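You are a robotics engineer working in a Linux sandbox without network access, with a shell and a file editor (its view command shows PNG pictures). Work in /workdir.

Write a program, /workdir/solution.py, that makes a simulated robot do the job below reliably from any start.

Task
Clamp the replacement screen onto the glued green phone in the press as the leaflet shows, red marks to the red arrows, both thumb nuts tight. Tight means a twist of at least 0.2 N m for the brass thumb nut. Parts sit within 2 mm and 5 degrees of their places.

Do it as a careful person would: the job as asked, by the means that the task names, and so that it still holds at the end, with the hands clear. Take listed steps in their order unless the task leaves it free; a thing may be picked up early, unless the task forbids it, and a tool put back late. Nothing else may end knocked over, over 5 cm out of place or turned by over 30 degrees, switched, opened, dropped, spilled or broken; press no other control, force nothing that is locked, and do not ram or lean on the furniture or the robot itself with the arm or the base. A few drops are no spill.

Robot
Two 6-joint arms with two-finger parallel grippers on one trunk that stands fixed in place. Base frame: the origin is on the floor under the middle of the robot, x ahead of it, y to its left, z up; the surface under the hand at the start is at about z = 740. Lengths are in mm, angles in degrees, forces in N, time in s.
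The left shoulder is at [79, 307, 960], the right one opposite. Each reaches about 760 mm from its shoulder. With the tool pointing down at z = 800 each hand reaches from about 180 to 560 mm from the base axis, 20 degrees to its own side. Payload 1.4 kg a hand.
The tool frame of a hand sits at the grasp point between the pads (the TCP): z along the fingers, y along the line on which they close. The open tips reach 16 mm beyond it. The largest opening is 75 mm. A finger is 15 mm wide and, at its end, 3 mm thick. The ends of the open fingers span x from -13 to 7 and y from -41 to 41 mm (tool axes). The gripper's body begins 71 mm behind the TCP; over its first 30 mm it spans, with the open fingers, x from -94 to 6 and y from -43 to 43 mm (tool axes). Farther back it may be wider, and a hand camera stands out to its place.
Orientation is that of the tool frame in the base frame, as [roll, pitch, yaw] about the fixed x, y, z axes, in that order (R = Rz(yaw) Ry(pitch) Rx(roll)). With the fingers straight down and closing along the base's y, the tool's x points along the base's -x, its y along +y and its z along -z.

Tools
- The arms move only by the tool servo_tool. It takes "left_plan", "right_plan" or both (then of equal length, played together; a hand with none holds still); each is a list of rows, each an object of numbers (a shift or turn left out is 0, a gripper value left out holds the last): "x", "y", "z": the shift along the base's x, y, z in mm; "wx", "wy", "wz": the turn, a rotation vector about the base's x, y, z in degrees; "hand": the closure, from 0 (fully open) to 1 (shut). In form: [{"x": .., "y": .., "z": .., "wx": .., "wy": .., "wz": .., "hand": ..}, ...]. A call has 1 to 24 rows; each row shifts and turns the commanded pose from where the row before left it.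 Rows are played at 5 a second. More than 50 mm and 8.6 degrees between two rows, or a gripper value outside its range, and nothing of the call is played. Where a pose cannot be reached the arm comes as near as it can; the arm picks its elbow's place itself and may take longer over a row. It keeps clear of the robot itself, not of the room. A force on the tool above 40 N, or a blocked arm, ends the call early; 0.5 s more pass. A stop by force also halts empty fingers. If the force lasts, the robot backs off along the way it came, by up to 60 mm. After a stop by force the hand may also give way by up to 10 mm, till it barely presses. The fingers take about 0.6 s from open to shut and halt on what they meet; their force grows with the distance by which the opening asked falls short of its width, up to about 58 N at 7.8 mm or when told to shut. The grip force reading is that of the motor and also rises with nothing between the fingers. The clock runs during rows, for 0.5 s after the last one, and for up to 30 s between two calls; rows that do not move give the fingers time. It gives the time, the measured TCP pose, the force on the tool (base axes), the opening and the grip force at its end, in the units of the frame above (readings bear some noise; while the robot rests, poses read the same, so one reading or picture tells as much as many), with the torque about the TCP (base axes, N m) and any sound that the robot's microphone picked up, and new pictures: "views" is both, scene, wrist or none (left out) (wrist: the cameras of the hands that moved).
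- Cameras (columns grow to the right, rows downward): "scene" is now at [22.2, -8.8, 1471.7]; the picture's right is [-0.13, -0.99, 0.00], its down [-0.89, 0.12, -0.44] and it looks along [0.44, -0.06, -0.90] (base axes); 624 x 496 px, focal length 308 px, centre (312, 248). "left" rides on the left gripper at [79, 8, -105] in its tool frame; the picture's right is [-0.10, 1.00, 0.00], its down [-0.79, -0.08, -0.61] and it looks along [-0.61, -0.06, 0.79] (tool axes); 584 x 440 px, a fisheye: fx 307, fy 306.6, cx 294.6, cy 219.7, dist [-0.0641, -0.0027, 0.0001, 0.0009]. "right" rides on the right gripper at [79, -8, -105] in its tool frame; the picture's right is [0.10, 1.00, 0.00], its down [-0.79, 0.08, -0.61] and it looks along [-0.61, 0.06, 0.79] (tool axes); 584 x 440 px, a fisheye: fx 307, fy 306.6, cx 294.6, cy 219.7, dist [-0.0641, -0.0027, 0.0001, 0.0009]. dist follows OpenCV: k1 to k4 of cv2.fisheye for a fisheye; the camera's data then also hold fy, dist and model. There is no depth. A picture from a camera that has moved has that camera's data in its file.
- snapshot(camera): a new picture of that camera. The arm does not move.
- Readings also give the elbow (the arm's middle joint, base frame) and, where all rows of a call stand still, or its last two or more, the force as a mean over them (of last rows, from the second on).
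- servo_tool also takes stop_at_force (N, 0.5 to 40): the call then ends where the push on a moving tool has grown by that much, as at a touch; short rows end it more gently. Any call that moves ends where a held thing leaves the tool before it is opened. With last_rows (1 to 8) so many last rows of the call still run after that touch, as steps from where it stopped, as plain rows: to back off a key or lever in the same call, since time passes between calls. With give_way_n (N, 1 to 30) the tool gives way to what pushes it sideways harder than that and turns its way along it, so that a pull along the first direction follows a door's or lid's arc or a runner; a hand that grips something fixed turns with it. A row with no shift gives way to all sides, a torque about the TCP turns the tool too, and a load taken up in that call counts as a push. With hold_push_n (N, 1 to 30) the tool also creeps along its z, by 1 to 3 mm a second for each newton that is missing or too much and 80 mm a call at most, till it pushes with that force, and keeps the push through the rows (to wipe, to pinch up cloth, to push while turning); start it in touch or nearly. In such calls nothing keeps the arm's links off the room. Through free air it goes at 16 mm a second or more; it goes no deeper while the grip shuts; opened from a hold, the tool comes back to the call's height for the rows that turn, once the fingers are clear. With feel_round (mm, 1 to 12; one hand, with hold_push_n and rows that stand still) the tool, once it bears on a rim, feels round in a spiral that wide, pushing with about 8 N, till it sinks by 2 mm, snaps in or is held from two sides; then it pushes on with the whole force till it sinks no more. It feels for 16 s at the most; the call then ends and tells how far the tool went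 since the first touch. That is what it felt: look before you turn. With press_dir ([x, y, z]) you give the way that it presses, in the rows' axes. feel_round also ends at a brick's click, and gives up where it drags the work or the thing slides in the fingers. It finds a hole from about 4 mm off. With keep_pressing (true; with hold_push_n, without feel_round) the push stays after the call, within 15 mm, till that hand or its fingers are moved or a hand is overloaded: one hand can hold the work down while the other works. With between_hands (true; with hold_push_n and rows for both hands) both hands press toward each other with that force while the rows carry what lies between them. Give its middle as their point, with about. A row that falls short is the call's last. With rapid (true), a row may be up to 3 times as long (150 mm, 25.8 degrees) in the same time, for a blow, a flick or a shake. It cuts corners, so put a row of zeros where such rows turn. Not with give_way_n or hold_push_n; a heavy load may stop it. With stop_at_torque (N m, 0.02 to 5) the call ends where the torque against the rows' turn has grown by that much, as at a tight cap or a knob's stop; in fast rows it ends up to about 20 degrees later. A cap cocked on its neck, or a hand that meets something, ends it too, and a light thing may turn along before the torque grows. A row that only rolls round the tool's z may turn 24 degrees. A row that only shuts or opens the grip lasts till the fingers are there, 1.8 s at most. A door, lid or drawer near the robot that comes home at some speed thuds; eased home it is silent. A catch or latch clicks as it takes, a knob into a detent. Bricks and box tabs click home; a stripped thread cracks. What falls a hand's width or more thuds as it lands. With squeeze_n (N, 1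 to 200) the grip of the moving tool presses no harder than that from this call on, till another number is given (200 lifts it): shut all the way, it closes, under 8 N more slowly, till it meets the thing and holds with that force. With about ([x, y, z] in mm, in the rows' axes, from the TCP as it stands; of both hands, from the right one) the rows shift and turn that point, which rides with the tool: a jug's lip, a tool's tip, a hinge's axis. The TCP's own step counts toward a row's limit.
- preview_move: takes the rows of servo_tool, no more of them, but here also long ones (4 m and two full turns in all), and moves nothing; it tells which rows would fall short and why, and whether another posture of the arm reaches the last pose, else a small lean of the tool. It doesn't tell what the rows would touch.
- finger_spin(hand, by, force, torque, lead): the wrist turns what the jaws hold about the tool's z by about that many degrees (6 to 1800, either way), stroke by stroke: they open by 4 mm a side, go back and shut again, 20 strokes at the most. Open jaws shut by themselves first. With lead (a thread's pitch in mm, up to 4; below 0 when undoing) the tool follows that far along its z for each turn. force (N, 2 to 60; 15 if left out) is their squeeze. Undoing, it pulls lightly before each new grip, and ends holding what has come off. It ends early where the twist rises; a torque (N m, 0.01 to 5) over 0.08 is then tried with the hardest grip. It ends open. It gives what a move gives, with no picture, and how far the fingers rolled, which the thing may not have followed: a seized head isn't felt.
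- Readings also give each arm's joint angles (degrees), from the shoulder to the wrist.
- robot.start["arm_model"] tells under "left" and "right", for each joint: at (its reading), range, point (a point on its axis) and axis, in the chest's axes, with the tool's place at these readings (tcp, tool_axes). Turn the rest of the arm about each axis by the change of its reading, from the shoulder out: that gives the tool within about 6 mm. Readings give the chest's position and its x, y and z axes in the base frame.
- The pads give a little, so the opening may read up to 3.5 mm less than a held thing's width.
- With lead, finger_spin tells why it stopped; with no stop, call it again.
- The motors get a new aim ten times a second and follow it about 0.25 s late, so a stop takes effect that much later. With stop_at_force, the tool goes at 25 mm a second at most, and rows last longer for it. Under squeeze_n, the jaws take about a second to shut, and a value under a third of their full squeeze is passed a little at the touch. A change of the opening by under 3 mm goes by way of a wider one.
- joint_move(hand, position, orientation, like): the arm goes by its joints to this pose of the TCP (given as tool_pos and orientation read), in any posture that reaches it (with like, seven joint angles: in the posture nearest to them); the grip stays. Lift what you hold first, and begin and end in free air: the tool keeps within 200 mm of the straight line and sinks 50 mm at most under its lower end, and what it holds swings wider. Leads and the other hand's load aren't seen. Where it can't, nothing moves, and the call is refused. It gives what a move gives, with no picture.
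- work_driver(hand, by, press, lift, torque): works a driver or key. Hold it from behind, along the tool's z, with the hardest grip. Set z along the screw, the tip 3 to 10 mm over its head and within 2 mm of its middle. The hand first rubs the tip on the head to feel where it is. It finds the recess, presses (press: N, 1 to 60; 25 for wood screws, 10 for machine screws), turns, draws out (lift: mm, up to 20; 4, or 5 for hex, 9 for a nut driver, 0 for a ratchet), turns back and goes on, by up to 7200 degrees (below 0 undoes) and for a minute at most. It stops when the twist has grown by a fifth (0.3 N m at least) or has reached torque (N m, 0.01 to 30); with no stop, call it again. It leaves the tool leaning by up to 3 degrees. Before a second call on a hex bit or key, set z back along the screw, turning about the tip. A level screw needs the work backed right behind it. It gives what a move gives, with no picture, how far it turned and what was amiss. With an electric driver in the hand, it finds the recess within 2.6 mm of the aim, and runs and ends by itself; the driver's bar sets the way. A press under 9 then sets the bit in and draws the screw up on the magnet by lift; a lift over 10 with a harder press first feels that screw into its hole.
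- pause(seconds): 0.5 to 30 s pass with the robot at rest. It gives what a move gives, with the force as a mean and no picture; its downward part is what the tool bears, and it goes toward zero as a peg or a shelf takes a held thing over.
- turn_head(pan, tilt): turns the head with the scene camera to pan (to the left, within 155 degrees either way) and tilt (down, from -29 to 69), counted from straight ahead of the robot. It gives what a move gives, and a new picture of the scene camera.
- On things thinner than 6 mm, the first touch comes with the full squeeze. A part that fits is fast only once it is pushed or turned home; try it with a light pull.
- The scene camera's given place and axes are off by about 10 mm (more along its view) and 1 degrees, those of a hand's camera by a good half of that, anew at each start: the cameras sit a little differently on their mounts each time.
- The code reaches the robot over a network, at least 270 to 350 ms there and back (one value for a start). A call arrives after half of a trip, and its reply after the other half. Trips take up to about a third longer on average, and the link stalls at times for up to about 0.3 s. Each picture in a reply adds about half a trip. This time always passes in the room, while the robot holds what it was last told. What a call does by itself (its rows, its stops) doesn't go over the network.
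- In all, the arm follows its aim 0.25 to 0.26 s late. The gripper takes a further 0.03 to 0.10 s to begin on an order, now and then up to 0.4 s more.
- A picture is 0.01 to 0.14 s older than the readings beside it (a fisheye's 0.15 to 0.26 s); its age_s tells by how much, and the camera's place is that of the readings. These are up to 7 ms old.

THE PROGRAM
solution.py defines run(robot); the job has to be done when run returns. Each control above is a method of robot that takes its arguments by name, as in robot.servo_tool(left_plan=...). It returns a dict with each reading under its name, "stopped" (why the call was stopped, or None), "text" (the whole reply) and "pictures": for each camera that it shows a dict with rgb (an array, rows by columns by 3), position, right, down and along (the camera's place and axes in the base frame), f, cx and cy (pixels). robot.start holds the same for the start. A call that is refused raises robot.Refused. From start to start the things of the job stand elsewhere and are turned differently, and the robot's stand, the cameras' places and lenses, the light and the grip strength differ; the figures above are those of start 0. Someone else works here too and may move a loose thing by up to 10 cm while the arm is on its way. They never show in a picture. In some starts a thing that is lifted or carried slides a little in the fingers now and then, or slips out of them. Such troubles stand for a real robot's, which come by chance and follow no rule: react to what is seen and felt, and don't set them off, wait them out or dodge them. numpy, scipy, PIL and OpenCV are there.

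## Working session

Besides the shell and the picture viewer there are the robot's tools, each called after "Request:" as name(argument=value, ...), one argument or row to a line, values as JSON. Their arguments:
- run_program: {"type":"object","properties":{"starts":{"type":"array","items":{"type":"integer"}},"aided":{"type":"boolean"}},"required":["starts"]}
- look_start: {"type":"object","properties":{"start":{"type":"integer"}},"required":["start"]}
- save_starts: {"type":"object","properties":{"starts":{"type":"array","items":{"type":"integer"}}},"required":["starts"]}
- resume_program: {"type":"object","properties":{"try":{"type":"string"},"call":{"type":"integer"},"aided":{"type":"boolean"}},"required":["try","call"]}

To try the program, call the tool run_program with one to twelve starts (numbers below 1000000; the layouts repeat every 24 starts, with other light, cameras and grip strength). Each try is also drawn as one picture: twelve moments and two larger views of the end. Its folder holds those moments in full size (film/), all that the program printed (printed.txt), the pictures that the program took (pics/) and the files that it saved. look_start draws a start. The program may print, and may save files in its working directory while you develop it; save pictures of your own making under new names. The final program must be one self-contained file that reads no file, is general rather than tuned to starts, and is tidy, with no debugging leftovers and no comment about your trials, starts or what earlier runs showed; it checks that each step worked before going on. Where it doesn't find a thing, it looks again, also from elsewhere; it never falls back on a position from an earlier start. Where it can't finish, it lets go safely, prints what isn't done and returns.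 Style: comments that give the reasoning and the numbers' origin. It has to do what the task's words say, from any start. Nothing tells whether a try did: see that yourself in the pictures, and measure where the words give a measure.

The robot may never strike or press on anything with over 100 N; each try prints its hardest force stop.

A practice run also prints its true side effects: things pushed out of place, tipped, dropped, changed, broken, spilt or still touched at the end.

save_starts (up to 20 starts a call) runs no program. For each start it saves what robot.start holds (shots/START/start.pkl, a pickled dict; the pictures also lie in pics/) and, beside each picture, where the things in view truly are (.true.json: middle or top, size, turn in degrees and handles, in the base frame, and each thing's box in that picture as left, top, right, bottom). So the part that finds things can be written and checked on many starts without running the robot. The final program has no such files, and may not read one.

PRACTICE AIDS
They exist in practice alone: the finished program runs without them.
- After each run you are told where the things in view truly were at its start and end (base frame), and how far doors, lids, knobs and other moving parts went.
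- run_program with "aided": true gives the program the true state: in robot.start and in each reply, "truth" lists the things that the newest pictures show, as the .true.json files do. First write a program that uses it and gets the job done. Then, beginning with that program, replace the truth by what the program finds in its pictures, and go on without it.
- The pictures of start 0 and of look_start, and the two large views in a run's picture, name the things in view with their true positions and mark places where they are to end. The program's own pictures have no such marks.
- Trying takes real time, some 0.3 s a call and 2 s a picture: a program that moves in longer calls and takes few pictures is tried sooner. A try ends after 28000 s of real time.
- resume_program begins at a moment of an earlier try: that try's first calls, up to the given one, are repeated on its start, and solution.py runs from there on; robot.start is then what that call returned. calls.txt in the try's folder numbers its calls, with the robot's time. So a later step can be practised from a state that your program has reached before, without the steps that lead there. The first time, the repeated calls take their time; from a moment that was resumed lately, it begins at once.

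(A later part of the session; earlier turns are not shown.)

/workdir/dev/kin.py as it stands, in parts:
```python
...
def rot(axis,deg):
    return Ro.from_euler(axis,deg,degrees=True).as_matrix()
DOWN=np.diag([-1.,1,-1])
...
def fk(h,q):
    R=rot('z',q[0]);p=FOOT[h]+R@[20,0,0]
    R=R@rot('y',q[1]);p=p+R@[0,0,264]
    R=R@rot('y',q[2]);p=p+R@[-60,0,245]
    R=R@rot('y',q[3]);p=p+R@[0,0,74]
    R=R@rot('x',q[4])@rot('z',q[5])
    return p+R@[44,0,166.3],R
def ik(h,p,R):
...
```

View /workdir/view/a.png

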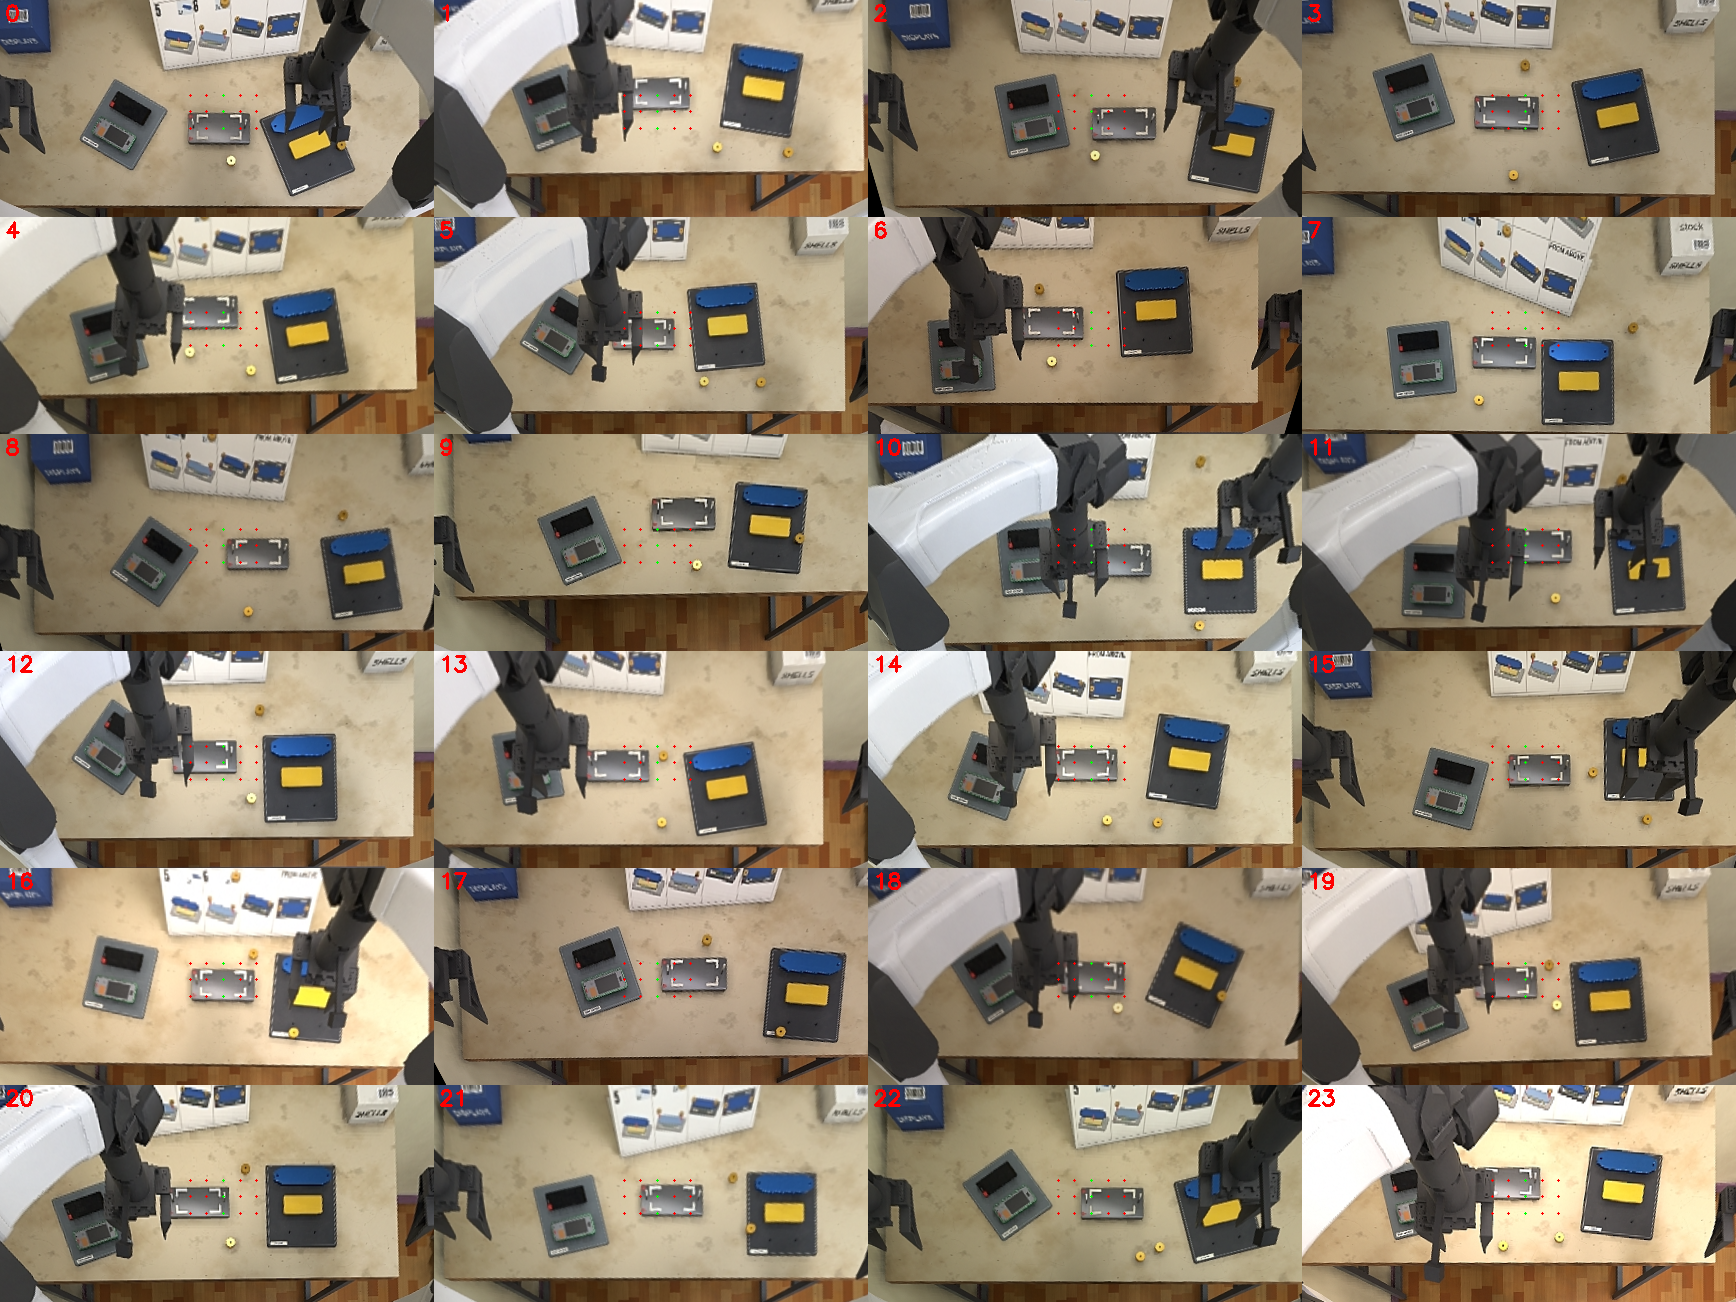

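```bash
cd /workdir; cat > dev/base.py <<'E'
import pickle
class X:
    def __init__(s,robot):
        s.robot=robot;s.r=robot.start;s.log=[]
        s.cmd={h:s.meas(h) for h in ('left','right')}
    def meas(s,h): return np.array(s.r[h+'_tool_pos']),Ro.from_euler('xyz',s.r[h+'_orientation'],degrees=True).as_matrix()
    def go(s,h,p,R,pic=False,hand=None,tag='',step=30,hold=1,**kw):
        p=np.array(p,float)
        q,m=ik(h,p,R)
        if m<1 or abs(q[3])>87 or abs(q[5])>117: print('SKIP',tag,h,p,q,m);return
        p0,R0=s.cmd[h]
        q0,_=ik(h,p0,R0)
        n=1
        while True:
            P=[(p0,R0)]+[fk(h,q0+(q-q0)*(i+1)/n) for i in range(n)]
            D=np.array([np.r_[b[0]-a[0],Ro.from_matrix(b[1]@a[1].T).as_rotvec(degrees=True)] for a,b in zip(P,P[1:])])
            if np.linalg.norm(D[:,:3],axis=1).max()<step and np.linalg.norm(D[:,3:],axis=1).max()<8:break
            n+=1
        rows=[dict(zip(('x','y','z','wx','wy','wz'),map(float,d))) for d in D]+[{} for _ in range(hold)]
        if hand is not None: rows[0]['hand']=hand
        for i in range(0,len(rows),24):
            s.r=s.robot.servo_tool(**{h+'_plan':rows[i:i+24]},**kw)
            if s.r['stopped'] or 'reach' in s.r['text']: print('!!',tag,s.r['stopped'],[l for l in s.r['text'].split('\n') if 'reach' in l])
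        s.cmd[h]=(p,R)
        e=dict(h=h,tag=tag,cmd=(p,R),qc=q,meas=s.meas(h),r={k:v for k,v in s.r.items() if k!='pictures'})
        if pic:
            e['pics']={}
            for c in ([h] if pic is True else pic):
                z=s.robot.snapshot(camera=c);e['pics'][c]=z['pictures'][c];e['truth']=z.get('truth')
        s.log.append(e)
        return e
    def save(s): pickle.dump(s.log,open('log.pkl','wb'))
def ori(yaw,tilt=0,roll=0): return rot('z',yaw)@rot('x',roll)@rot('y',-tilt)@DOWN
E
cat > dev/e1.py <<'E'
def run(robot):
    x=X(robot)
    for h,sg in (('right',1),('left',-1)):
        c=np.array([465,-20,0.])
        for d,z,yaw,tilt in [((0,-10),850,35,10),((40,10),830,35,15),((-40,0),800,0,0),((30,0),815,0,5),((0,0),825,90,15),((0,-20),805,90,5),((0,0),785,90,15),((0,0),815,120,10),((0,-78),815,30,0),((0,-78),815,-40,0),((0,0),820,-40,10),((0,-40),830,-90,15),((0,70),820,45,20)]:
            x.go(h,c+[d[0],d[1]*sg,z],ori(yaw*sg,tilt),True,tag='press')
        p,R=c+[0,-10*sg,830],ori(70*sg,15)
        x.go(h,p,R,True,tag='press')
        q0,_=ik(h,p,R)
        if h=='right':
          for j,a in enumerate([.3,.3,.4,.6,.6,.6]):
            for k in [1,2,3,4,5,4,3,2,1,0,-1,-2,-3,-4,-3,-2,-1,0]:
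                q=q0.copy();q[j]-=a*k
                x.go(h,*fk(h,q),pic=k in(5,-4,0),tag=f'j{j}')
        x.go(h,[330,-330*sg,880],ori(0))
    x.save()
E
cat dev/kin.py dev/base.py dev/e1.py > solution.py
```

```text
(no output)
```

Request:
run_program(
  starts=[0],
  aided=true,
)

```text
start 0: the program ran to its end; ended at 222 s after 180 calls; force stops 0; side effects: none; picture: runs/005_start0/film.png
truly, at the start (base frame, mm): glued green phone middle [439.0, 298.0, 757.0], turned -120.0 degrees; replacement screen middle [522.0, 250.0, 754.0], turned -120.0 degrees; yellow rubber pad middle [415.0, -297.0, 756.0], turned -68.0 degrees; blue pressure plate middle [496.0, -263.0, 757.0], turned -68.0 degrees; brass thumb nut middle [411.0, -393.0, 753.0], turned 101.0 degrees; brass thumb nut middle [365.0, -57.0, 747.0], turned -20.0 degrees; black press board middle [418.0, -295.0, 747.0], turned -68.0 degrees; screen press base middle [465.0, -20.0, 765.0], turned -90.0 degrees; grey screen board middle [479.0, 275.0, 746.0], turned -120.0 degrees
truly, at the end (base frame, mm): glued green phone middle [439.0, 298.0, 757.0], turned -120.0 degrees; replacement screen middle [522.0, 250.0, 754.0], turned -120.0 degrees; yellow rubber pad middle [415.0, -297.0, 756.0], turned -68.0 degrees; blue pressure plate middle [496.0, -263.0, 757.0], turned -68.0 degrees; brass thumb nut middle [411.0, -393.0, 753.0], turned 101.0 degrees; brass thumb nut middle [365.0, -57.0, 747.0], turned -20.0 degrees; black press board middle [418.0, -295.0, 747.0], turned -68.0 degrees; grey screen board middle [479.0, 275.0, 746.0], turned -120.0 degrees; screen press base middle [465.0, -20.0, 765.0], turned -90.0 degrees
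SKIP press right [495. -20. 815.] [31.09 79.23 13.76 82.73  2.58 30.99] -9.725127299419341
SKIP press right [465. -60. 830.] [ 30.71  53.53  59.73  74.54  12.86 121.59] 40.95448085797386
SKIP press left [505. -30. 830.] [-36.56  77.56  13.76  73.69  -0.4   -1.51] -10.456567569559638
SKIP press left [495. -20. 815.] [-34.57  79.66  13.76  82.46  -2.83 -34.47] -31.26568708088871
SKIP press left [465.  20. 830.] [ -34.71   61.42   44.86   82.39  -12.28 -125.65] 18.884395088521785
```

```bash
cd /workdir/dev; cat > a1.py <<'E'
from kin import *
import pickle,glob
L=pickle.load(open(sorted(glob.glob('/workdir/runs/*start0/log.pkl'))[-1],'rb'))
for e in L:
    if e['tag'] in('press','j0','j1','j3') and e['h']=='right':
        q,_=ik(e['h'],*e['meas'])
        print(e['tag'],q,e['qc']-q,e['r'][e['h']+'_force'],e['r'][e['h']+'_torque'])
E
python3 a1.py
```

```text
press [33.56 54.35 52.93 62.73 -0.43 -0.73] [ 0.17  0.8  -0.56 -0.25  0.21 -0.52] [-5.5, -5.2, -0.9] [0.01, 0.05, -0.04]
press [33.33 64.29 38.21 61.9  -0.4  -1.42] [-0.24  0.7   0.13 -0.23 -0.1  -0.43] [0.0, -0.4, 0.9] [0.02, 0.02, -0.05]
press [34.2  61.3  54.93 64.27 -0.34 34.  ] [ 0.2  -1.25  0.56  0.19  0.34  0.4 ] [6.1, 3.3, -0.6] [0.0, 0.04, 0.02]
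press [ 34.42  55.01  60.25  57.54 -11.73 -54.06] [ 0.19 -1.26  0.25 -0.44 -0.57 -0.4 ] [0.2, 0.4, 0.0] [-0.03, 0.0, 0.0]
press [ 35.27  57.8   56.16  61.91  -4.54 -54.13] [ 0.27  1.19 -0.51  0.54  0.48 -0.23] [-3.0, -0.9, -0.2] [0.03, -0.02, 0.01]
press [ 34.97  57.82  64.46  50.59 -11.66 -54.12] [-0.36 -1.29  0.17 -0.4  -0.64 -0.34] [3.5, 2.0, -1.6] [-0.02, 0.05, -0.01]
press [ 36.25  57.79  55.8   65.35 -10.25 -82.97] [ 0.08 -0.02 -0.6   0.56  0.31 -0.6 ] [-1.4, -1.2, -0.7] [0.01, 0.0, -0.02]
press [27.04 59.38 52.41 67.75 -0.53 -3.56] [-0.22  0.05  0.82 -0.4   0.53  0.38] [2.6, 1.6, 0.5] [0.0, 0.04, -0.02]
press [21.74 53.83 65.87 61.53 -0.35 60.73] [-0.14 -1.65  1.01 -0.59  0.35  0.87] [2.7, 1.0, -0.3] [0.01, 0.01, 0.05]
press [33.01 57.21 54.3  65.02  8.98 72.28] [0.04 0.41 0.07 0.05 0.59 0.52] [-4.8, -2.7, 0.2] [0.04, -0.01, 0.04]
press [40.52 57.76 53.7  48.16 -0.95 -3.36] [ 0.19  0.73  0.04 -0.34 -0.52 -0.67] [-2.9, -1.8, 0.8] [0.0, 0.0, -0.06]
press [ 33.86  52.12  64.37  51.35  -8.32 -34.62] [-0.21 -1.48  0.9   0.56 -0.51 -0.78] [2.6, 1.7, 0.9] [-0.04, -0.05, -0.04]
j0 [ 33.56  52.06  64.62  51.41  -8.33 -34.86] [-0.21 -1.42  0.65  0.51 -0.5  -0.55] [3.1, 2.9, -0.7] [-0.03, -0.03, -0.02]
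j0 [ 33.3   52.04  64.69  51.37  -8.36 -35.01] [-0.25 -1.41  0.58  0.54 -0.46 -0.39] [2.6, 1.7, -0.1] [0.0, -0.04, -0.03]
j0 [ 33.05  51.99  64.78  51.35  -8.37 -35.06] [-0.3  -1.35  0.49  0.56 -0.45 -0.34] [2.0, 1.0, -0.2] [0.0, -0.04, 0.01]
j0 [ 32.69  52.12  64.57  51.58  -8.41 -35.14] [-0.24 -1.48  0.7   0.33 -0.42 -0.26] [2.4, 1.5, -0.8] [-0.02, -0.04, -0.05]
j0 [ 32.35  51.93  64.86  51.69  -8.36 -35.12] [-0.2  -1.29  0.41  0.22 -0.46 -0.29] [0.7, -0.2, -1.0] [0.03, -0.05, -0.03]
j0 [ 32.46  51.98  64.74  51.76  -8.36 -35.11] [-0.01 -1.35  0.54  0.15 -0.46 -0.3 ] [2.4, 1.3, -1.1] [-0.01, 0.0, -0.04]
j0 [ 32.65  52.    64.68  51.8   -8.36 -35.12] [ 0.1  -1.36  0.59  0.12 -0.46 -0.29] [3.0, 1.2, -0.4] [-0.01, 0.01, -0.01]
j0 [ 32.91  51.8   65.18  51.7   -8.48 -35.18] [ 0.14 -1.16  0.09  0.21 -0.35 -0.22] [3.0, 1.8, 0.0] [-0.06, 0.01, -0.02]
j0 [ 33.12  51.87  65.18  51.79  -8.52 -35.29] [ 0.23 -1.24  0.09  0.13 -0.31 -0.11] [1.1, 0.9, -0.3] [0.01, 0.0, -0.04]
j0 [ 33.44  51.78  65.28  51.78  -8.51 -35.27] [ 0.21 -1.14 -0.01  0.14 -0.31 -0.13] [3.0, 1.5, -0.7] [-0.03, 0.0, -0.04]
j0 [ 33.61  51.77  65.28  51.71  -8.58 -35.3 ] [ 0.34 -1.13 -0.01  0.2  -0.25 -0.11] [1.8, 1.6, -0.9] [0.0, 0.02, 0.0]
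j0 [ 34.02  51.83  65.11  51.84  -8.6  -35.39] [ 0.24 -1.19  0.16  0.07 -0.23 -0.02] [1.8, 1.2, -0.9] [-0.05, -0.03, 0.0]
j0 [ 34.29  51.8   65.15  51.82  -8.6  -35.41] [ 0.26 -1.16  0.12  0.09 -0.22  0.  ] [1.3, 1.4, -0.8] [0.02, 0.0, 0.0]
j0 [ 34.66  51.72  65.29  51.89  -8.61 -35.36] [ 0.19 -1.08 -0.02  0.02 -0.21 -0.04] [1.0, 0.8, -0.3] [-0.01, 0.03, -0.03]
j0 [ 34.41  51.71  65.4   51.79  -8.6  -35.31] [ 0.14 -1.08 -0.13  0.13 -0.22 -0.09] [-2.9, -1.6, -1.0] [-0.06, -0.06, 0.01]
j0 [ 34.38  51.75  65.26  51.91  -8.63 -35.44] [-0.13 -1.11  0.01  0.   -0.2   0.04] [0.9, -0.1, -0.9] [-0.02, -0.08, -0.01]
j0 [ 34.2   51.75  65.19  51.97  -8.62 -35.42] [-0.25 -1.11  0.08 -0.06 -0.2   0.02] [-0.1, -0.3, -0.5] [0.0, -0.03, -0.03]
j0 [ 33.88  51.86  64.96  52.08  -8.61 -35.34] [-0.23 -1.23  0.31 -0.17 -0.22 -0.06] [1.8, 0.8, -0.6] [-0.03, -0.01, -0.03]
j1 [ 33.91  51.77  65.02  52.07  -8.54 -35.41] [-0.26 -1.43  0.25 -0.15 -0.28  0.  ] [3.0, 0.2, 0.0] [-0.02, 0.02, 0.0]
j1 [ 33.91  51.65  65.01  52.2   -8.54 -35.4 ] [-0.26 -1.61  0.26 -0.28 -0.29 -0.  ] [0.3, -0.9, -1.5] [0.03, -0.04, -0.01]
j1 [ 33.8   51.46  65.03  52.2   -8.66 -35.39] [-0.15 -1.73  0.24 -0.29 -0.17 -0.01] [0.5, 0.9, -2.0] [-0.02, 0.0, 0.02]
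j1 [ 33.82  50.77  64.98  52.08  -8.67 -35.34] [-0.17 -1.33  0.29 -0.17 -0.15 -0.06] [0.8, 1.1, -0.7] [0.04, -0.01, -0.02]
j1 [ 33.77  50.6   64.95  52.23  -8.6  -35.38] [-0.12 -1.46  0.32 -0.32 -0.22 -0.02] [-0.5, 0.1, -1.0] [0.0, -0.05, 0.01]
j1 [ 33.77  50.53  65.05  52.    -8.65 -35.44] [-0.12 -1.09  0.22 -0.09 -0.17  0.04] [2.2, 1.4, -0.5] [0.0, 0.04, 0.0]
j1 [ 33.78  50.51  65.09  52.11  -8.68 -35.46] [-0.12 -0.77  0.18 -0.2  -0.15  0.06] [2.0, 1.3, 0.5] [-0.03, 0.01, -0.02]
j1 [ 33.74  50.53  65.1   52.08  -8.66 -35.4 ] [-0.09 -0.5   0.18 -0.16 -0.16 -0.01] [2.7, 1.1, 0.6] [-0.04, 0.02, 0.01]
j1 [ 33.72  50.61  64.98  52.18  -8.75 -35.43] [-0.06 -0.27  0.29 -0.27 -0.07  0.03] [1.6, 0.9, 0.9] [0.01, -0.05, -0.01]
j1 [ 33.75  50.6   65.03  52.21  -8.68 -35.41] [-0.1   0.03  0.24 -0.3  -0.14  0.  ] [-0.2, 0.8, 0.1] [0.0, 0.01, -0.02]
j1 [ 33.76  50.61  65.28  51.96  -8.68 -35.4 ] [-0.1   0.33 -0.01 -0.05 -0.14 -0.  ] [-1.5, -0.9, -0.1] [-0.03, 0.0, -0.02]
j1 [ 33.78  50.77  64.96  52.33  -8.64 -35.41] [-0.13  0.46  0.31 -0.42 -0.18  0.01] [-2.4, -1.8, -0.1] [-0.01, 0.01, 0.01]
j1 [ 33.81  50.72  65.07  52.19  -8.7  -35.38] [-0.15  0.82  0.2  -0.28 -0.13 -0.03] [-0.1, -0.2, 0.8] [0.0, 0.04, 0.0]
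j1 [ 33.76  50.96  65.19  52.11  -8.73 -35.37] [-0.1   0.88  0.08 -0.19 -0.09 -0.04] [-1.1, -0.9, -0.2] [-0.01, -0.01, -0.04]
j1 [ 33.76  51.15  65.02  52.31  -8.7  -35.4 ] [-0.11  0.39  0.25 -0.4  -0.13 -0.01] [-2.8, -1.9, 0.7] [-0.02, 0.0, -0.02]
j1 [ 33.81  51.11  64.95  52.15  -8.66 -35.41] [-0.16  0.13  0.33 -0.24 -0.16  0.  ] [0.4, 1.1, -0.1] [-0.01, -0.03, 0.01]
j1 [ 33.8   51.09  64.97  52.14  -8.66 -35.42] [-0.15 -0.16  0.3  -0.23 -0.16  0.01] [-0.9, 1.0, -0.1] [0.0, -0.04, 0.0]
j1 [ 33.8   51.02  64.82  52.36  -8.66 -35.42] [-0.15 -0.38  0.45 -0.45 -0.16  0.01] [-1.7, -1.6, 0.1] [0.01, -0.02, 0.0]
j3 [ 33.75  51.05  64.89  52.19  -8.73 -35.45] [-0.1  -0.41  0.38 -0.87 -0.09  0.05] [1.6, -0.3, -0.9] [-0.03, 0.02, 0.0]
j3 [ 33.73  51.04  64.96  51.27  -8.76 -35.43] [-0.08 -0.41  0.31 -0.56 -0.07  0.03] [0.0, -0.4, -0.9] [-0.02, 0.01, -0.01]
j3 [ 33.72  51.04  65.02  50.3   -8.7  -35.4 ] [-0.07 -0.4   0.25 -0.19 -0.13 -0.01] [1.2, 1.0, -0.5] [-0.05, 0.01, -0.02]
j3 [ 33.71  51.02  65.06  50.2   -8.76 -35.4 ] [-0.05 -0.39  0.21 -0.69 -0.06 -0.01] [-1.7, -0.8, -0.3] [0.04, -0.03, 0.01]
j3 [ 33.82  51.09  64.71  49.44  -8.7  -35.39] [-0.17 -0.45  0.56 -0.52 -0.13 -0.01] [-2.6, -1.4, -0.8] [0.01, 0.0, 0.01]
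j3 [ 33.74  50.95  65.04  49.24  -8.69 -35.37] [-0.09 -0.31  0.23  0.27 -0.13 -0.03] [1.9, 1.0, -0.6] [0.0, -0.02, 0.01]
j3 [ 33.76  50.98  64.97  49.92  -8.7  -35.37] [-0.1  -0.34  0.3   0.2  -0.12 -0.03] [0.4, 0.7, 0.0] [-0.03, -0.01, -0.01]
j3 [ 33.76  50.96  65.1   50.43  -8.71 -35.38] [-0.11 -0.33  0.17  0.28 -0.11 -0.03] [-0.3, 0.8, -1.0] [-0.01, -0.04, 0.0]
j3 [ 33.79  51.04  64.96  51.07  -8.64 -35.35] [-0.13 -0.4   0.31  0.25 -0.19 -0.05] [0.6, 0.5, -0.6] [-0.01, 0.03, 0.0]
j3 [ 33.88  51.02  64.93  51.6   -8.63 -35.33] [-0.23 -0.38  0.34  0.31 -0.19 -0.07] [2.5, 1.4, 0.2] [-0.02, 0.01, 0.02]
j3 [ 33.75  51.02  64.98  51.99  -8.71 -35.43] [-0.1  -0.38  0.29  0.53 -0.12  0.02] [1.7, 0.5, 0.1] [-0.01, -0.02, -0.01]
j3 [ 33.73  51.02  64.99  52.96  -8.7  -35.4 ] [-0.08 -0.39  0.28  0.16 -0.13 -0.  ] [1.2, 0.6, 0.4] [-0.01, -0.02, -0.02]
j3 [ 33.75  50.98  65.14  53.34  -8.69 -35.36] [-0.09 -0.34  0.13  0.38 -0.13 -0.05] [0.1, 0.1, -0.2] [0.0, 0.02, 0.03]
j3 [ 33.76  50.95  65.14  53.88  -8.7  -35.41] [-0.11 -0.31  0.13  0.44 -0.12  0.01] [0.7, 1.4, -0.5] [-0.02, 0.0, 0.01]
j3 [ 33.73  51.01  64.81  54.29  -8.73 -35.47] [-0.07 -0.37  0.46 -0.58 -0.09  0.06] [-2.9, -1.4, 0.0] [0.0, 0.01, -0.02]
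j3 [ 33.71  50.96  64.89  53.67  -8.78 -35.41] [-0.06 -0.33  0.38 -0.56 -0.05  0.  ] [1.2, 0.2, 0.1] [-0.04, -0.03, 0.01]
j3 [ 33.77  50.98  64.87  53.61  -8.69 -35.34] [-0.12 -0.34  0.4  -1.1  -0.14 -0.07] [-2.5, -1.2, 0.6] [0.0, 0.01, -0.01]
j3 [ 33.7   50.98  64.9   52.65  -8.77 -35.37] [-0.04 -0.35  0.38 -0.74 -0.05 -0.03] [0.2, 1.0, 0.4] [-0.02, 0.03, -0.03]
```

```bash
cd /workdir/dev; cat > a2.py <<'E'
import pickle,cv2,numpy as np
L=[e for e in pickle.load(open('/workdir/runs/005_start0/log.pkl','rb')) if e['tag']=='press']
print(len(L))
ims=[]
for i in (0,3,5,7,8,9,14,16,18):
    e=L[i];im=e['pics'][e['h']]['rgb'][:,:,::-1].copy();cv2.putText(im,str(i),(5,20),0,0.7,(0,255,0),2);ims.append(im)
cv2.imwrite('/workdir/view/a.png',np.vstack([np.hstack(ims[i:i+3]) for i in range(0,9,3)]))
E
python3 a2.py
```

```text
23
```

View /workdir/view/a.png

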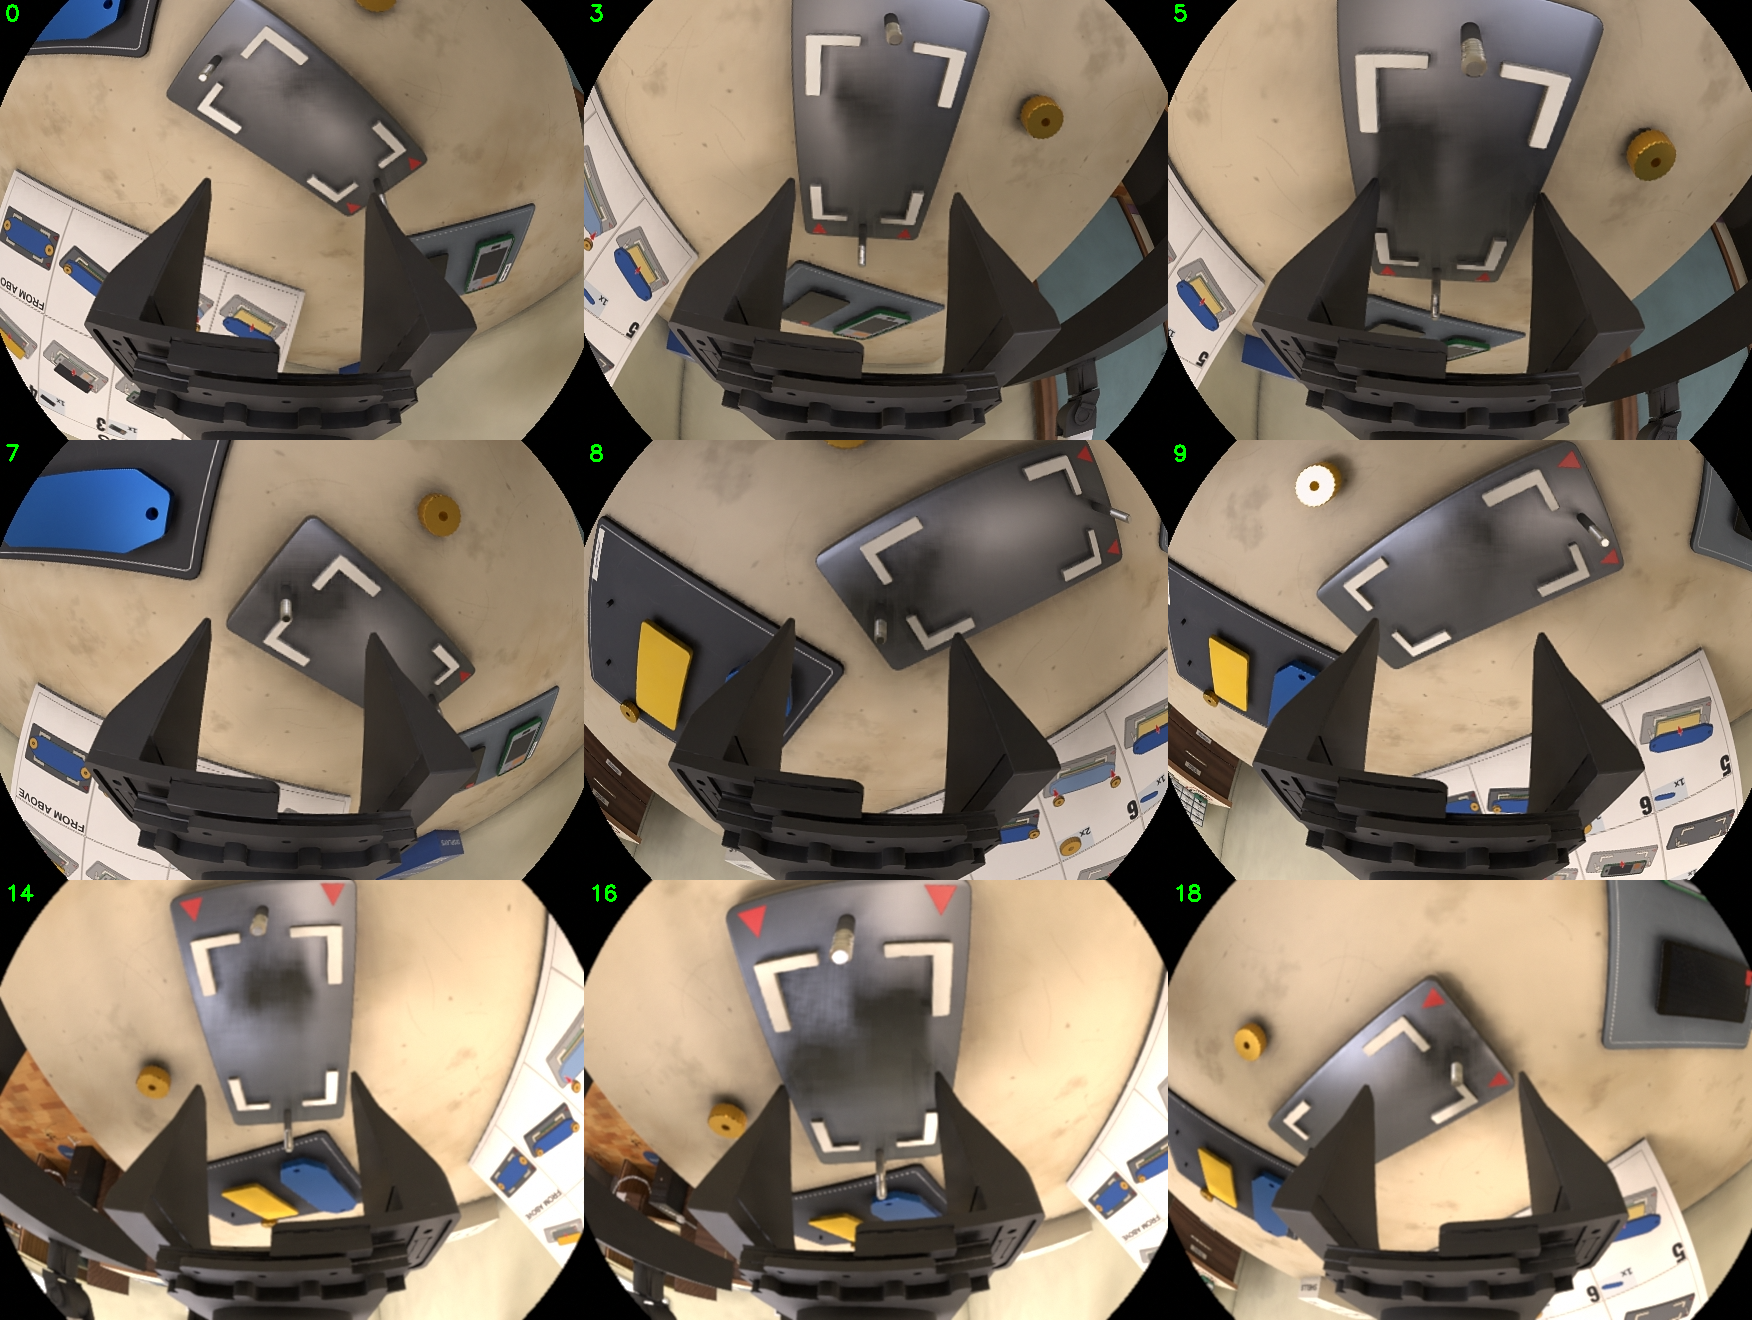

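```bash
cd /workdir/dev; cat > vis0.py <<'E'
from kin import *
import cv2,pickle
def proj(c,Pc):
    Pc=np.asarray(Pc,float)
    x,y,z=Pc[...,0],Pc[...,1],Pc[...,2]
    if 'dist' not in c: return np.stack([c['f']*x/z+c['cx'],c['f']*y/z+c['cy']],-1)
    r=np.hypot(x,y)+1e-9;t=np.arctan2(r,z);k=c['dist'];t2=t*t
    d=t*(1+t2*(k[0]+t2*(k[1]+t2*(k[2]+t2*k[3]))))/r
    return np.stack([c['f']*x*d+c['cx'],c['fy']*y*d+c['cy']],-1)
def T(p,R):
    M=np.eye(4);M[:3,:3]=R;M[:3,3]=p;return M
def inv(M): return T(-M[:3,:3].T@M[:3,3],M[:3,:3].T)
def ap(M,P): return np.asarray(P)@M[:3,:3].T+M[:3,3]
def camT(c): return T(c['position'],Ro.from_matrix(np.array([c['right'],c['down'],c['along']]).T).as_matrix())
def v2T(v): return T(v[:3],Ro.from_rotvec(v[3:6],degrees=True).as_matrix())
def T2v(M): return np.r_[M[:3,3],Ro.from_matrix(M[:3,:3]).as_rotvec(degrees=True)]
def rect(c,M,xr,yr,z,s):
    X,Y=np.meshgrid(np.arange(xr[0],xr[1],1/s),np.arange(yr[1],yr[0],-1/s))
    uv=proj(c,ap(M,np.stack([X,Y,X*0+z],-1))).astype('f4')
    return cv2.remap(c['rgb'][:,:,::-1],uv[...,0],uv[...,1],cv2.INTER_CUBIC)
E
cat > a3.py <<'E'
from vis0 import *
L=[e for e in pickle.load(open('/workdir/runs/005_start0/log.pkl','rb')) if e['tag']=='press']
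P=T([465,-20,755],rot('z',-90))
ims=[]
for i in (9,16):
    e=L[i];c=e['pics'][e['h']]
    im=rect(c,inv(camT(c))@P,(-110,110),(-60,60),0,4)
    for x in range(0,880,40): cv2.line(im,(x,0),(x,8),(0,255,0))
    for x in range(0,480,40): cv2.line(im,(0,x),(8,x),(0,255,0))
    ims.append(im)
z=[]
for i,b in ((5,(170,0,430,170)),(5,(170,190,430,360)),(7,(220,90,480,260)),(8,(240,60,500,230))):
    e=L[i];z.append(cv2.resize(e['pics'][e['h']]['rgb'][b[1]:b[3],b[0]:b[2],::-1],(880,575),interpolation=cv2.INTER_CUBIC))
cv2.imwrite('/workdir/view/a.png',np.vstack([np.hstack(ims),np.hstack(z[:2]),np.hstack(z[2:])]))
E
python3 a3.py
```

```text
(no output)
```

View /workdir/view/a.png

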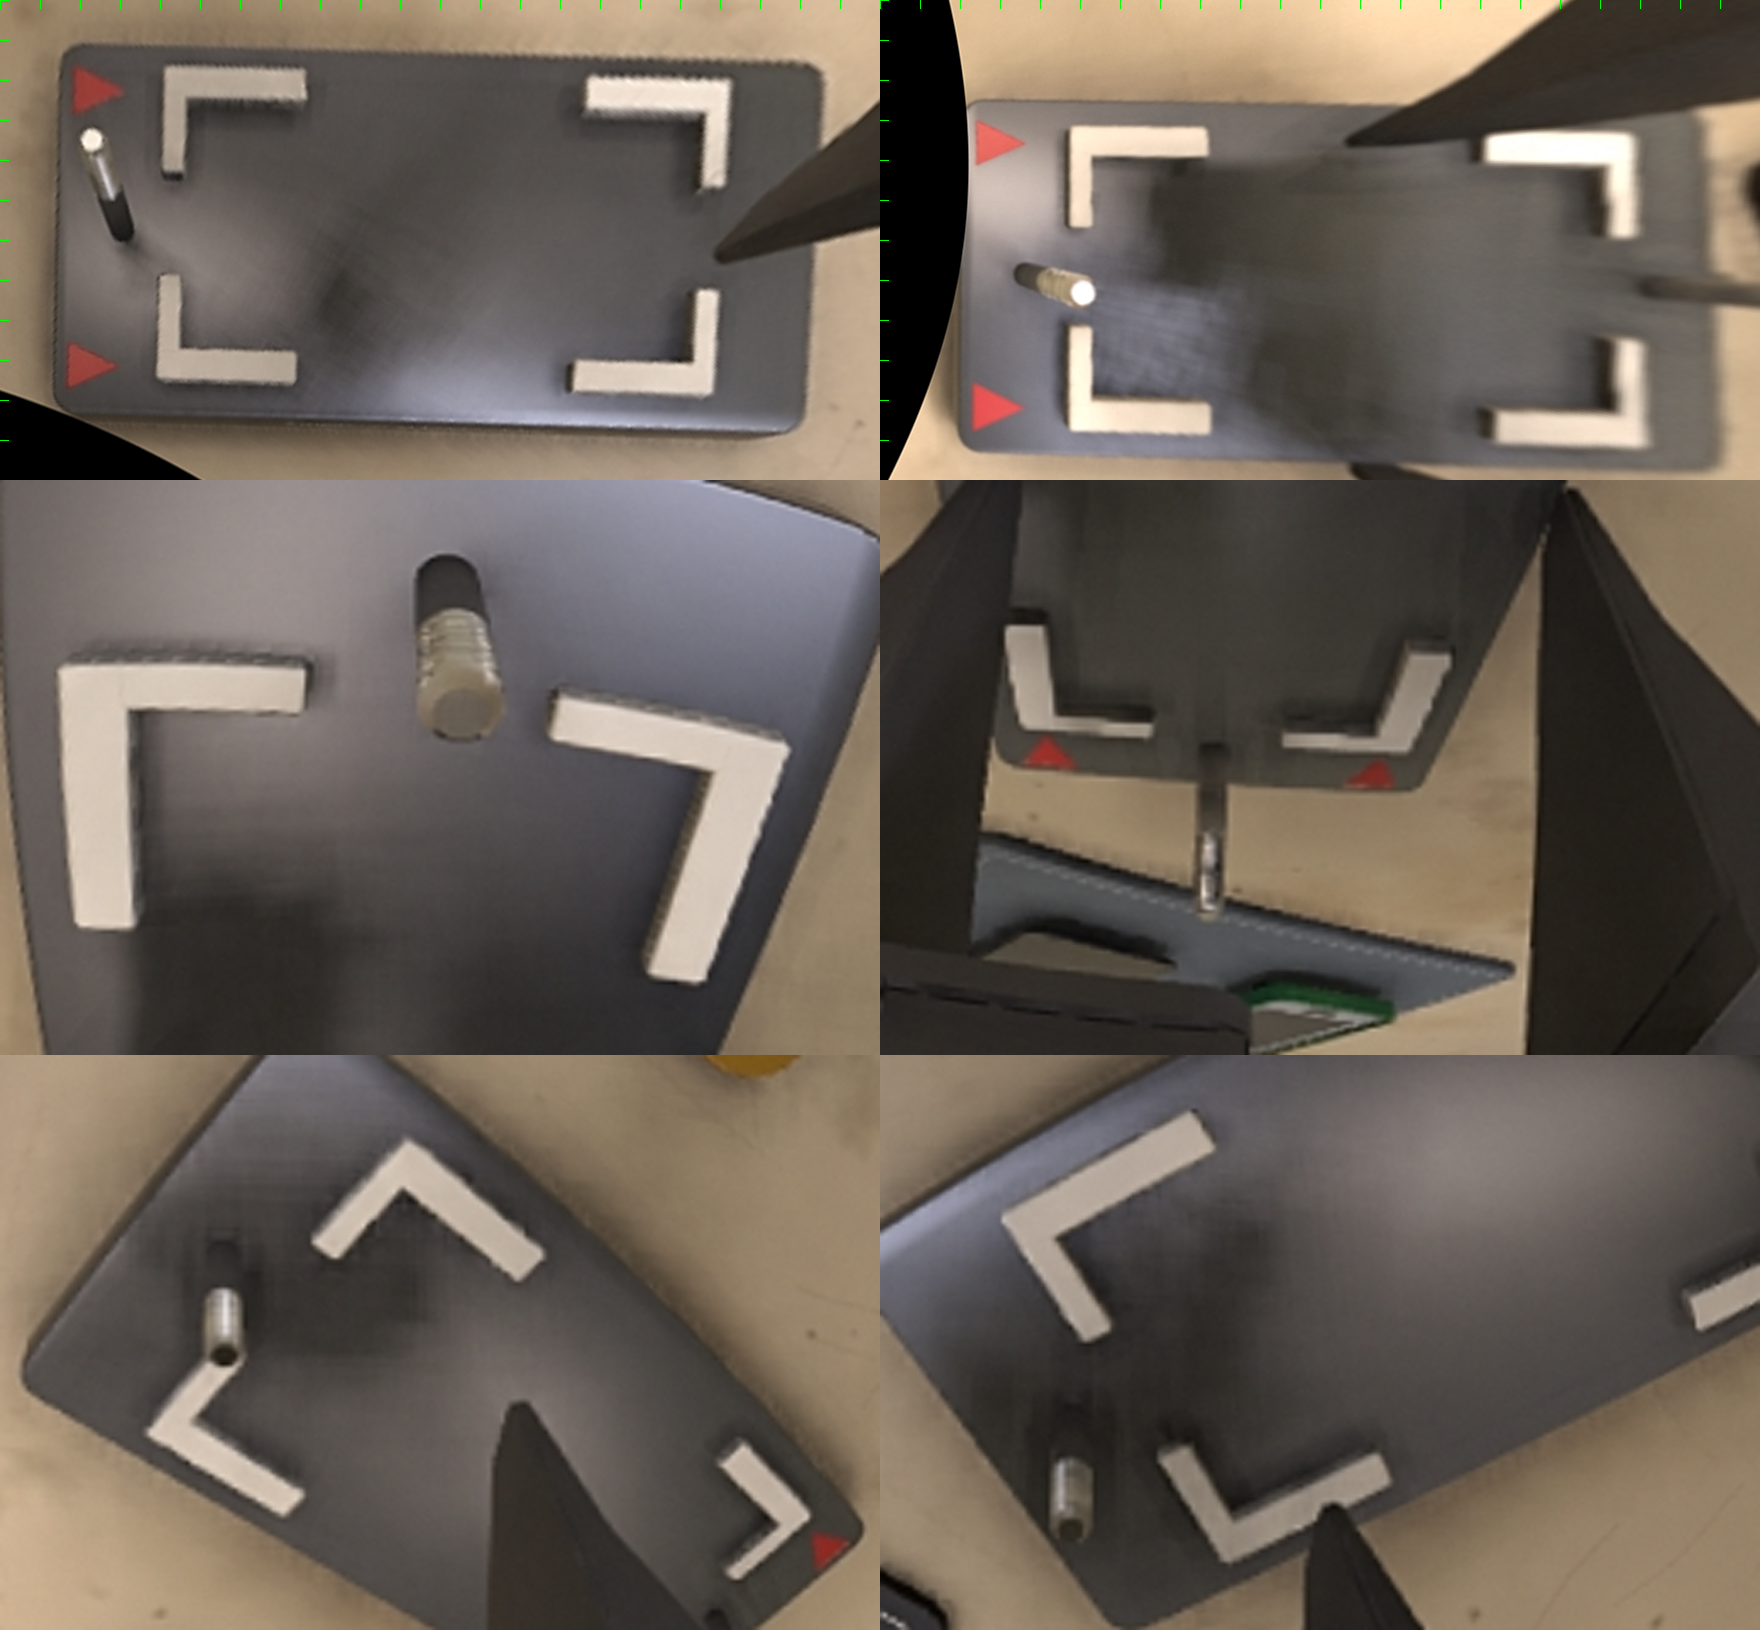

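```bash
cd /workdir/dev; cat > vis1.py <<'E'
from vis0 import *
from scipy.ndimage import map_coordinates
from scipy.optimize import least_squares
def poly_samples(V,z,step=2.0,trim=1.0,n=None):
    V=np.array(V,float)
    a=sum(V[i-1,0]*V[i,1]-V[i,0]*V[i-1,1] for i in range(len(V)))
    if a<0: V=V[::-1]
    P=[];D=[]
    for i in range(len(V)):
        a,b=V[i-1],V[i];l=np.linalg.norm(b-a);d=(b-a)/l
        k=max(1,int(round((l-2*trim)/step))) if n is None else n(l)
        for t in (np.arange(k)+.5)/k:
            P.append([*(a+d*(trim+t*(l-2*trim))),z]);D.append([*d,0])
    return np.array(P),np.array(D)
def channels(c):
    im=c['rgb'].astype('f4')
    lin=im
    r,g,b=lin[...,0],lin[...,1],lin[...,2]
    return {'white':(r+g+b)/3,'red':r-(g+b)/2,'dark':-(r+g)/2,'green':g-(r+b)/2,'yellow':(r+g)/2-b,'blue':b-r}
def search(img,uv,n,rng):
    s=np.arange(-rng-1,rng+1.01,.5)
    pts=uv[:,None]+s[None,:,None]*n[:,None]
    v=cv2.remap(img,pts[...,0].astype('f4'),pts[...,1].astype('f4'),cv2.INTER_CUBIC,borderMode=cv2.BORDER_REPLICATE)
    g=(v[:,:-4]-v[:,4:]+v[:,1:-3]-v[:,3:-1]);s=s[2:-2]
    i=np.clip(np.argmax(g*np.exp(-.5*(s/rng/1.2)**2),1),1,len(s)-2);k=np.arange(len(uv))
    a,b,cc=g[k,i-1],g[k,i],g[k,i+1]
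    ok=(b>=a)&(b>=cc)
    return s[i]+.25*np.clip((a-cc)/np.minimum(a-2*b+cc,-1e-6),-1,1),b*ok
def normals(c,M,P,D):
    uv=proj(c,ap(M,P));t=proj(c,ap(M,P+.1*D))-uv;t/=np.linalg.norm(t,axis=1,keepdims=True)
    return uv,np.stack([-t[:,1],t[:,0]],1)
def measure(c,ch,M,model,rng):
    P,D,K=model
    uv,n=normals(c,M,P,D)
    off=np.zeros(len(P));g=off.copy()
    for k in set(K):
        m=K==k;off[m],g[m]=search(ch[k],uv[m],n[m],rng)
    H,W=c['rgb'].shape[:2]
    ok=(g>15)&(uv[:,0]>3)&(uv[:,1]>3)&(uv[:,0]<W-4)&(uv[:,1]<H-4)&(np.hypot(uv[:,0]-c['cx'],uv[:,1]-c['cy'])<295)
    return uv+off[:,None]*n,n,ok
def fit(c,M,model,rngs=(10,7,5,3,2,2)):
    ch=channels(c);P=model[0]
    for rng in rngs:
        e,n,ok=measure(c,ch,M,model,rng)
        f=lambda v:np.r_[((proj(c,ap(M@v2T(v),P[ok]))-e[ok])*n[ok]).sum(1),v*rng*.02]
        r=least_squares(f,np.zeros(6),loss='cauchy',f_scale=rng/5)
        M=M@v2T(r.x)
    return M,e,n,ok,r.fun[:-6]
def coarse(c,M,model,ext,reach=30,yaws=(-6,-3,0,3,6)):
    P,D,K=model;s=1
    im=rect(c,M,(-ext[0]-reach,ext[0]+reach),(-ext[1]-reach,ext[1]+reach),np.median(P[:,2]),s)
    ch=channels({'rgb':im[:,:,::-1]})
    G={k:np.gradient(cv2.GaussianBlur(ch[k],(0,0),1.8)) for k in set(K)}
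    best=(-1,)
    for sc in (.94,.97,1,1.03,1.06):
      for y in yaws:
        Q=P@rot('z',y).T*sc;E=D@rot('z',y).T;S=0
        for p,d,k in zip(Q[::2],E[::2],K[::2]):
            u,v=int(round(p[0]+ext[0])),int(round(ext[1]-p[1]))
            S=S+np.clip(-d[1]*G[k][1][v:v+2*reach,u:u+2*reach]-d[0]*G[k][0][v:v+2*reach,u:u+2*reach],-8,8)
        v,u=np.unravel_index(np.argmax(S),S.shape)
        if S[v,u]>best[0]:best=(S[v,u],u-reach,reach-v,y,sc)
    M=M@T([best[1],best[2],0],rot('z',best[3]));M[:3,3]/=best[4]
    return M
def press_model(g):
    xo,xi,yo,yi,xl,yl,h,t0,t1,ty,tw=g[:11]
    Ps=[]
    n=lambda l:2 if l<10 else 5 if l<16 else 10
    for sx in (-1,1):
        for sy in (-1,1):
            Ps.append((*poly_samples(np.array([(xl,yo),(xo,yo),(xo,yl),(xi,yl),(xi,yi),(xl,yi)])*[sx,sy],h,n=n,trim=1.3),'white'))
        Ps.append((*poly_samples([(-t0,sx*ty-tw),(-t0,sx*ty+tw),(-t1,sx*ty)],0,n=n,trim=2.5),'red'))
    if len(g)>11: Ps.append((*poly_samples([(-95,-46),(95,-46),(95,46),(-95,46)],g[11],n=lambda l:20,trim=8),'dark'))
    return np.vstack([p[0] for p in Ps]),np.vstack([p[1] for p in Ps]),np.array(sum([[p[2]]*len(p[0]) for p in Ps],[]))
E
cat > a4.py <<'E'
from vis1 import *
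from scipy.sparse import lil_matrix
L=[e for e in pickle.load(open('/workdir/runs/005_start0/log.pkl','rb')) if 'pics' in e]
PW=T([465,-20,755],rot('z',-90))
g=np.array([69,63.5,38.5,31,35,12.5,4,91,79,34,6,0.])
for e in L:
    c=e['c']=e['pics'][e['h']]
    M=coarse(c,inv(camT(c))@PW,press_model(g[:11]),(105,60))
    e['M'],_,_,ok,r=fit(c,M,press_model(g[:11]))
A=[e for e in L if e['tag']=='press']
for it in range(2):
    mod=press_model(g)
    for e in A:
        e['M'],e['e'],e['n'],e['ok'],r=fit(e['c'],e['M'],mod,(2,))
        cam=inv(e['M'])[:3,3];out=np.cross(mod[1],[0,0,1])
        e['side']=((cam-mod[0])*out).sum(1)>0
        e['ok']&=~((mod[2]=='dark')&e['side'])
    def f(v):
        P=press_model(v[:12])[0];o=[]
        for i,e in enumerate(A):
            c=dict(e['c']);k=12+(e['h']=='left')*6
            c['f']*=1+v[k]/100;c['fy']*=1+v[k]/100;c['cx']+=v[k+1];c['cy']+=v[k+2];c['dist']=c['dist']+[v[k+5]/100,0,0,0]
            ok=e['ok']
            o.append(((proj(c,ap(e['M']@v2T(v[24+6*i:30+6*i]),P[ok]))-e['e'][ok])*e['n'][ok]).sum(1)+((mod[2]=='white')*np.where(e['side'],v[k+3],v[k+4]))[ok])
        return np.concatenate(o)
    r=least_squares(f,np.r_[g,np.zeros(12+6*len(A))],loss='soft_l1',f_scale=.2,max_nfev=12)
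    g=r.x[:12];print(g,r.x[12:24],np.median(abs(r.fun)))
for e in L:
    e['M'],_,_,ok,r=fit(e['c'],e['M'],press_model(g[:11]),(2,2))
    print(e['h'],e['tag'],ok.sum(),np.median(abs(r)).round(2),T2v(camT(e['c'])@e['M']@inv(T([0,0,0],PW[:3,:3])))-[465,-20,755,0,0,0])
pickle.dump(L,open('press0.pkl','wb'))
E
time python3 a4.py
```

```text
Traceback (most recent call last):
  File "/workdir/dev/a4.py", line 26, in <module>
    r=least_squares(f,np.r_[g,np.zeros(12+6*len(A))],loss='soft_l1',f_scale=.2,max_nfev=12)
  File "/workdir/dev/a4.py", line 24, in f
    o.append(((proj(c,ap(e['M']@v2T(v[24+6*i:30+6*i]),P[ok]))-e['e'][ok])*e['n'][ok]).sum(1)+((mod[2]=='white')*np.where(e['side'],v[k+3],v[k+4]))[ok])
                                                      ~^^^^
IndexError: boolean index did not match indexed array along axis 0; size of axis is 300 but size of corresponding boolean axis is 286

real	0m7.914s
user	0m7.787s
sys	0m0.466s
```

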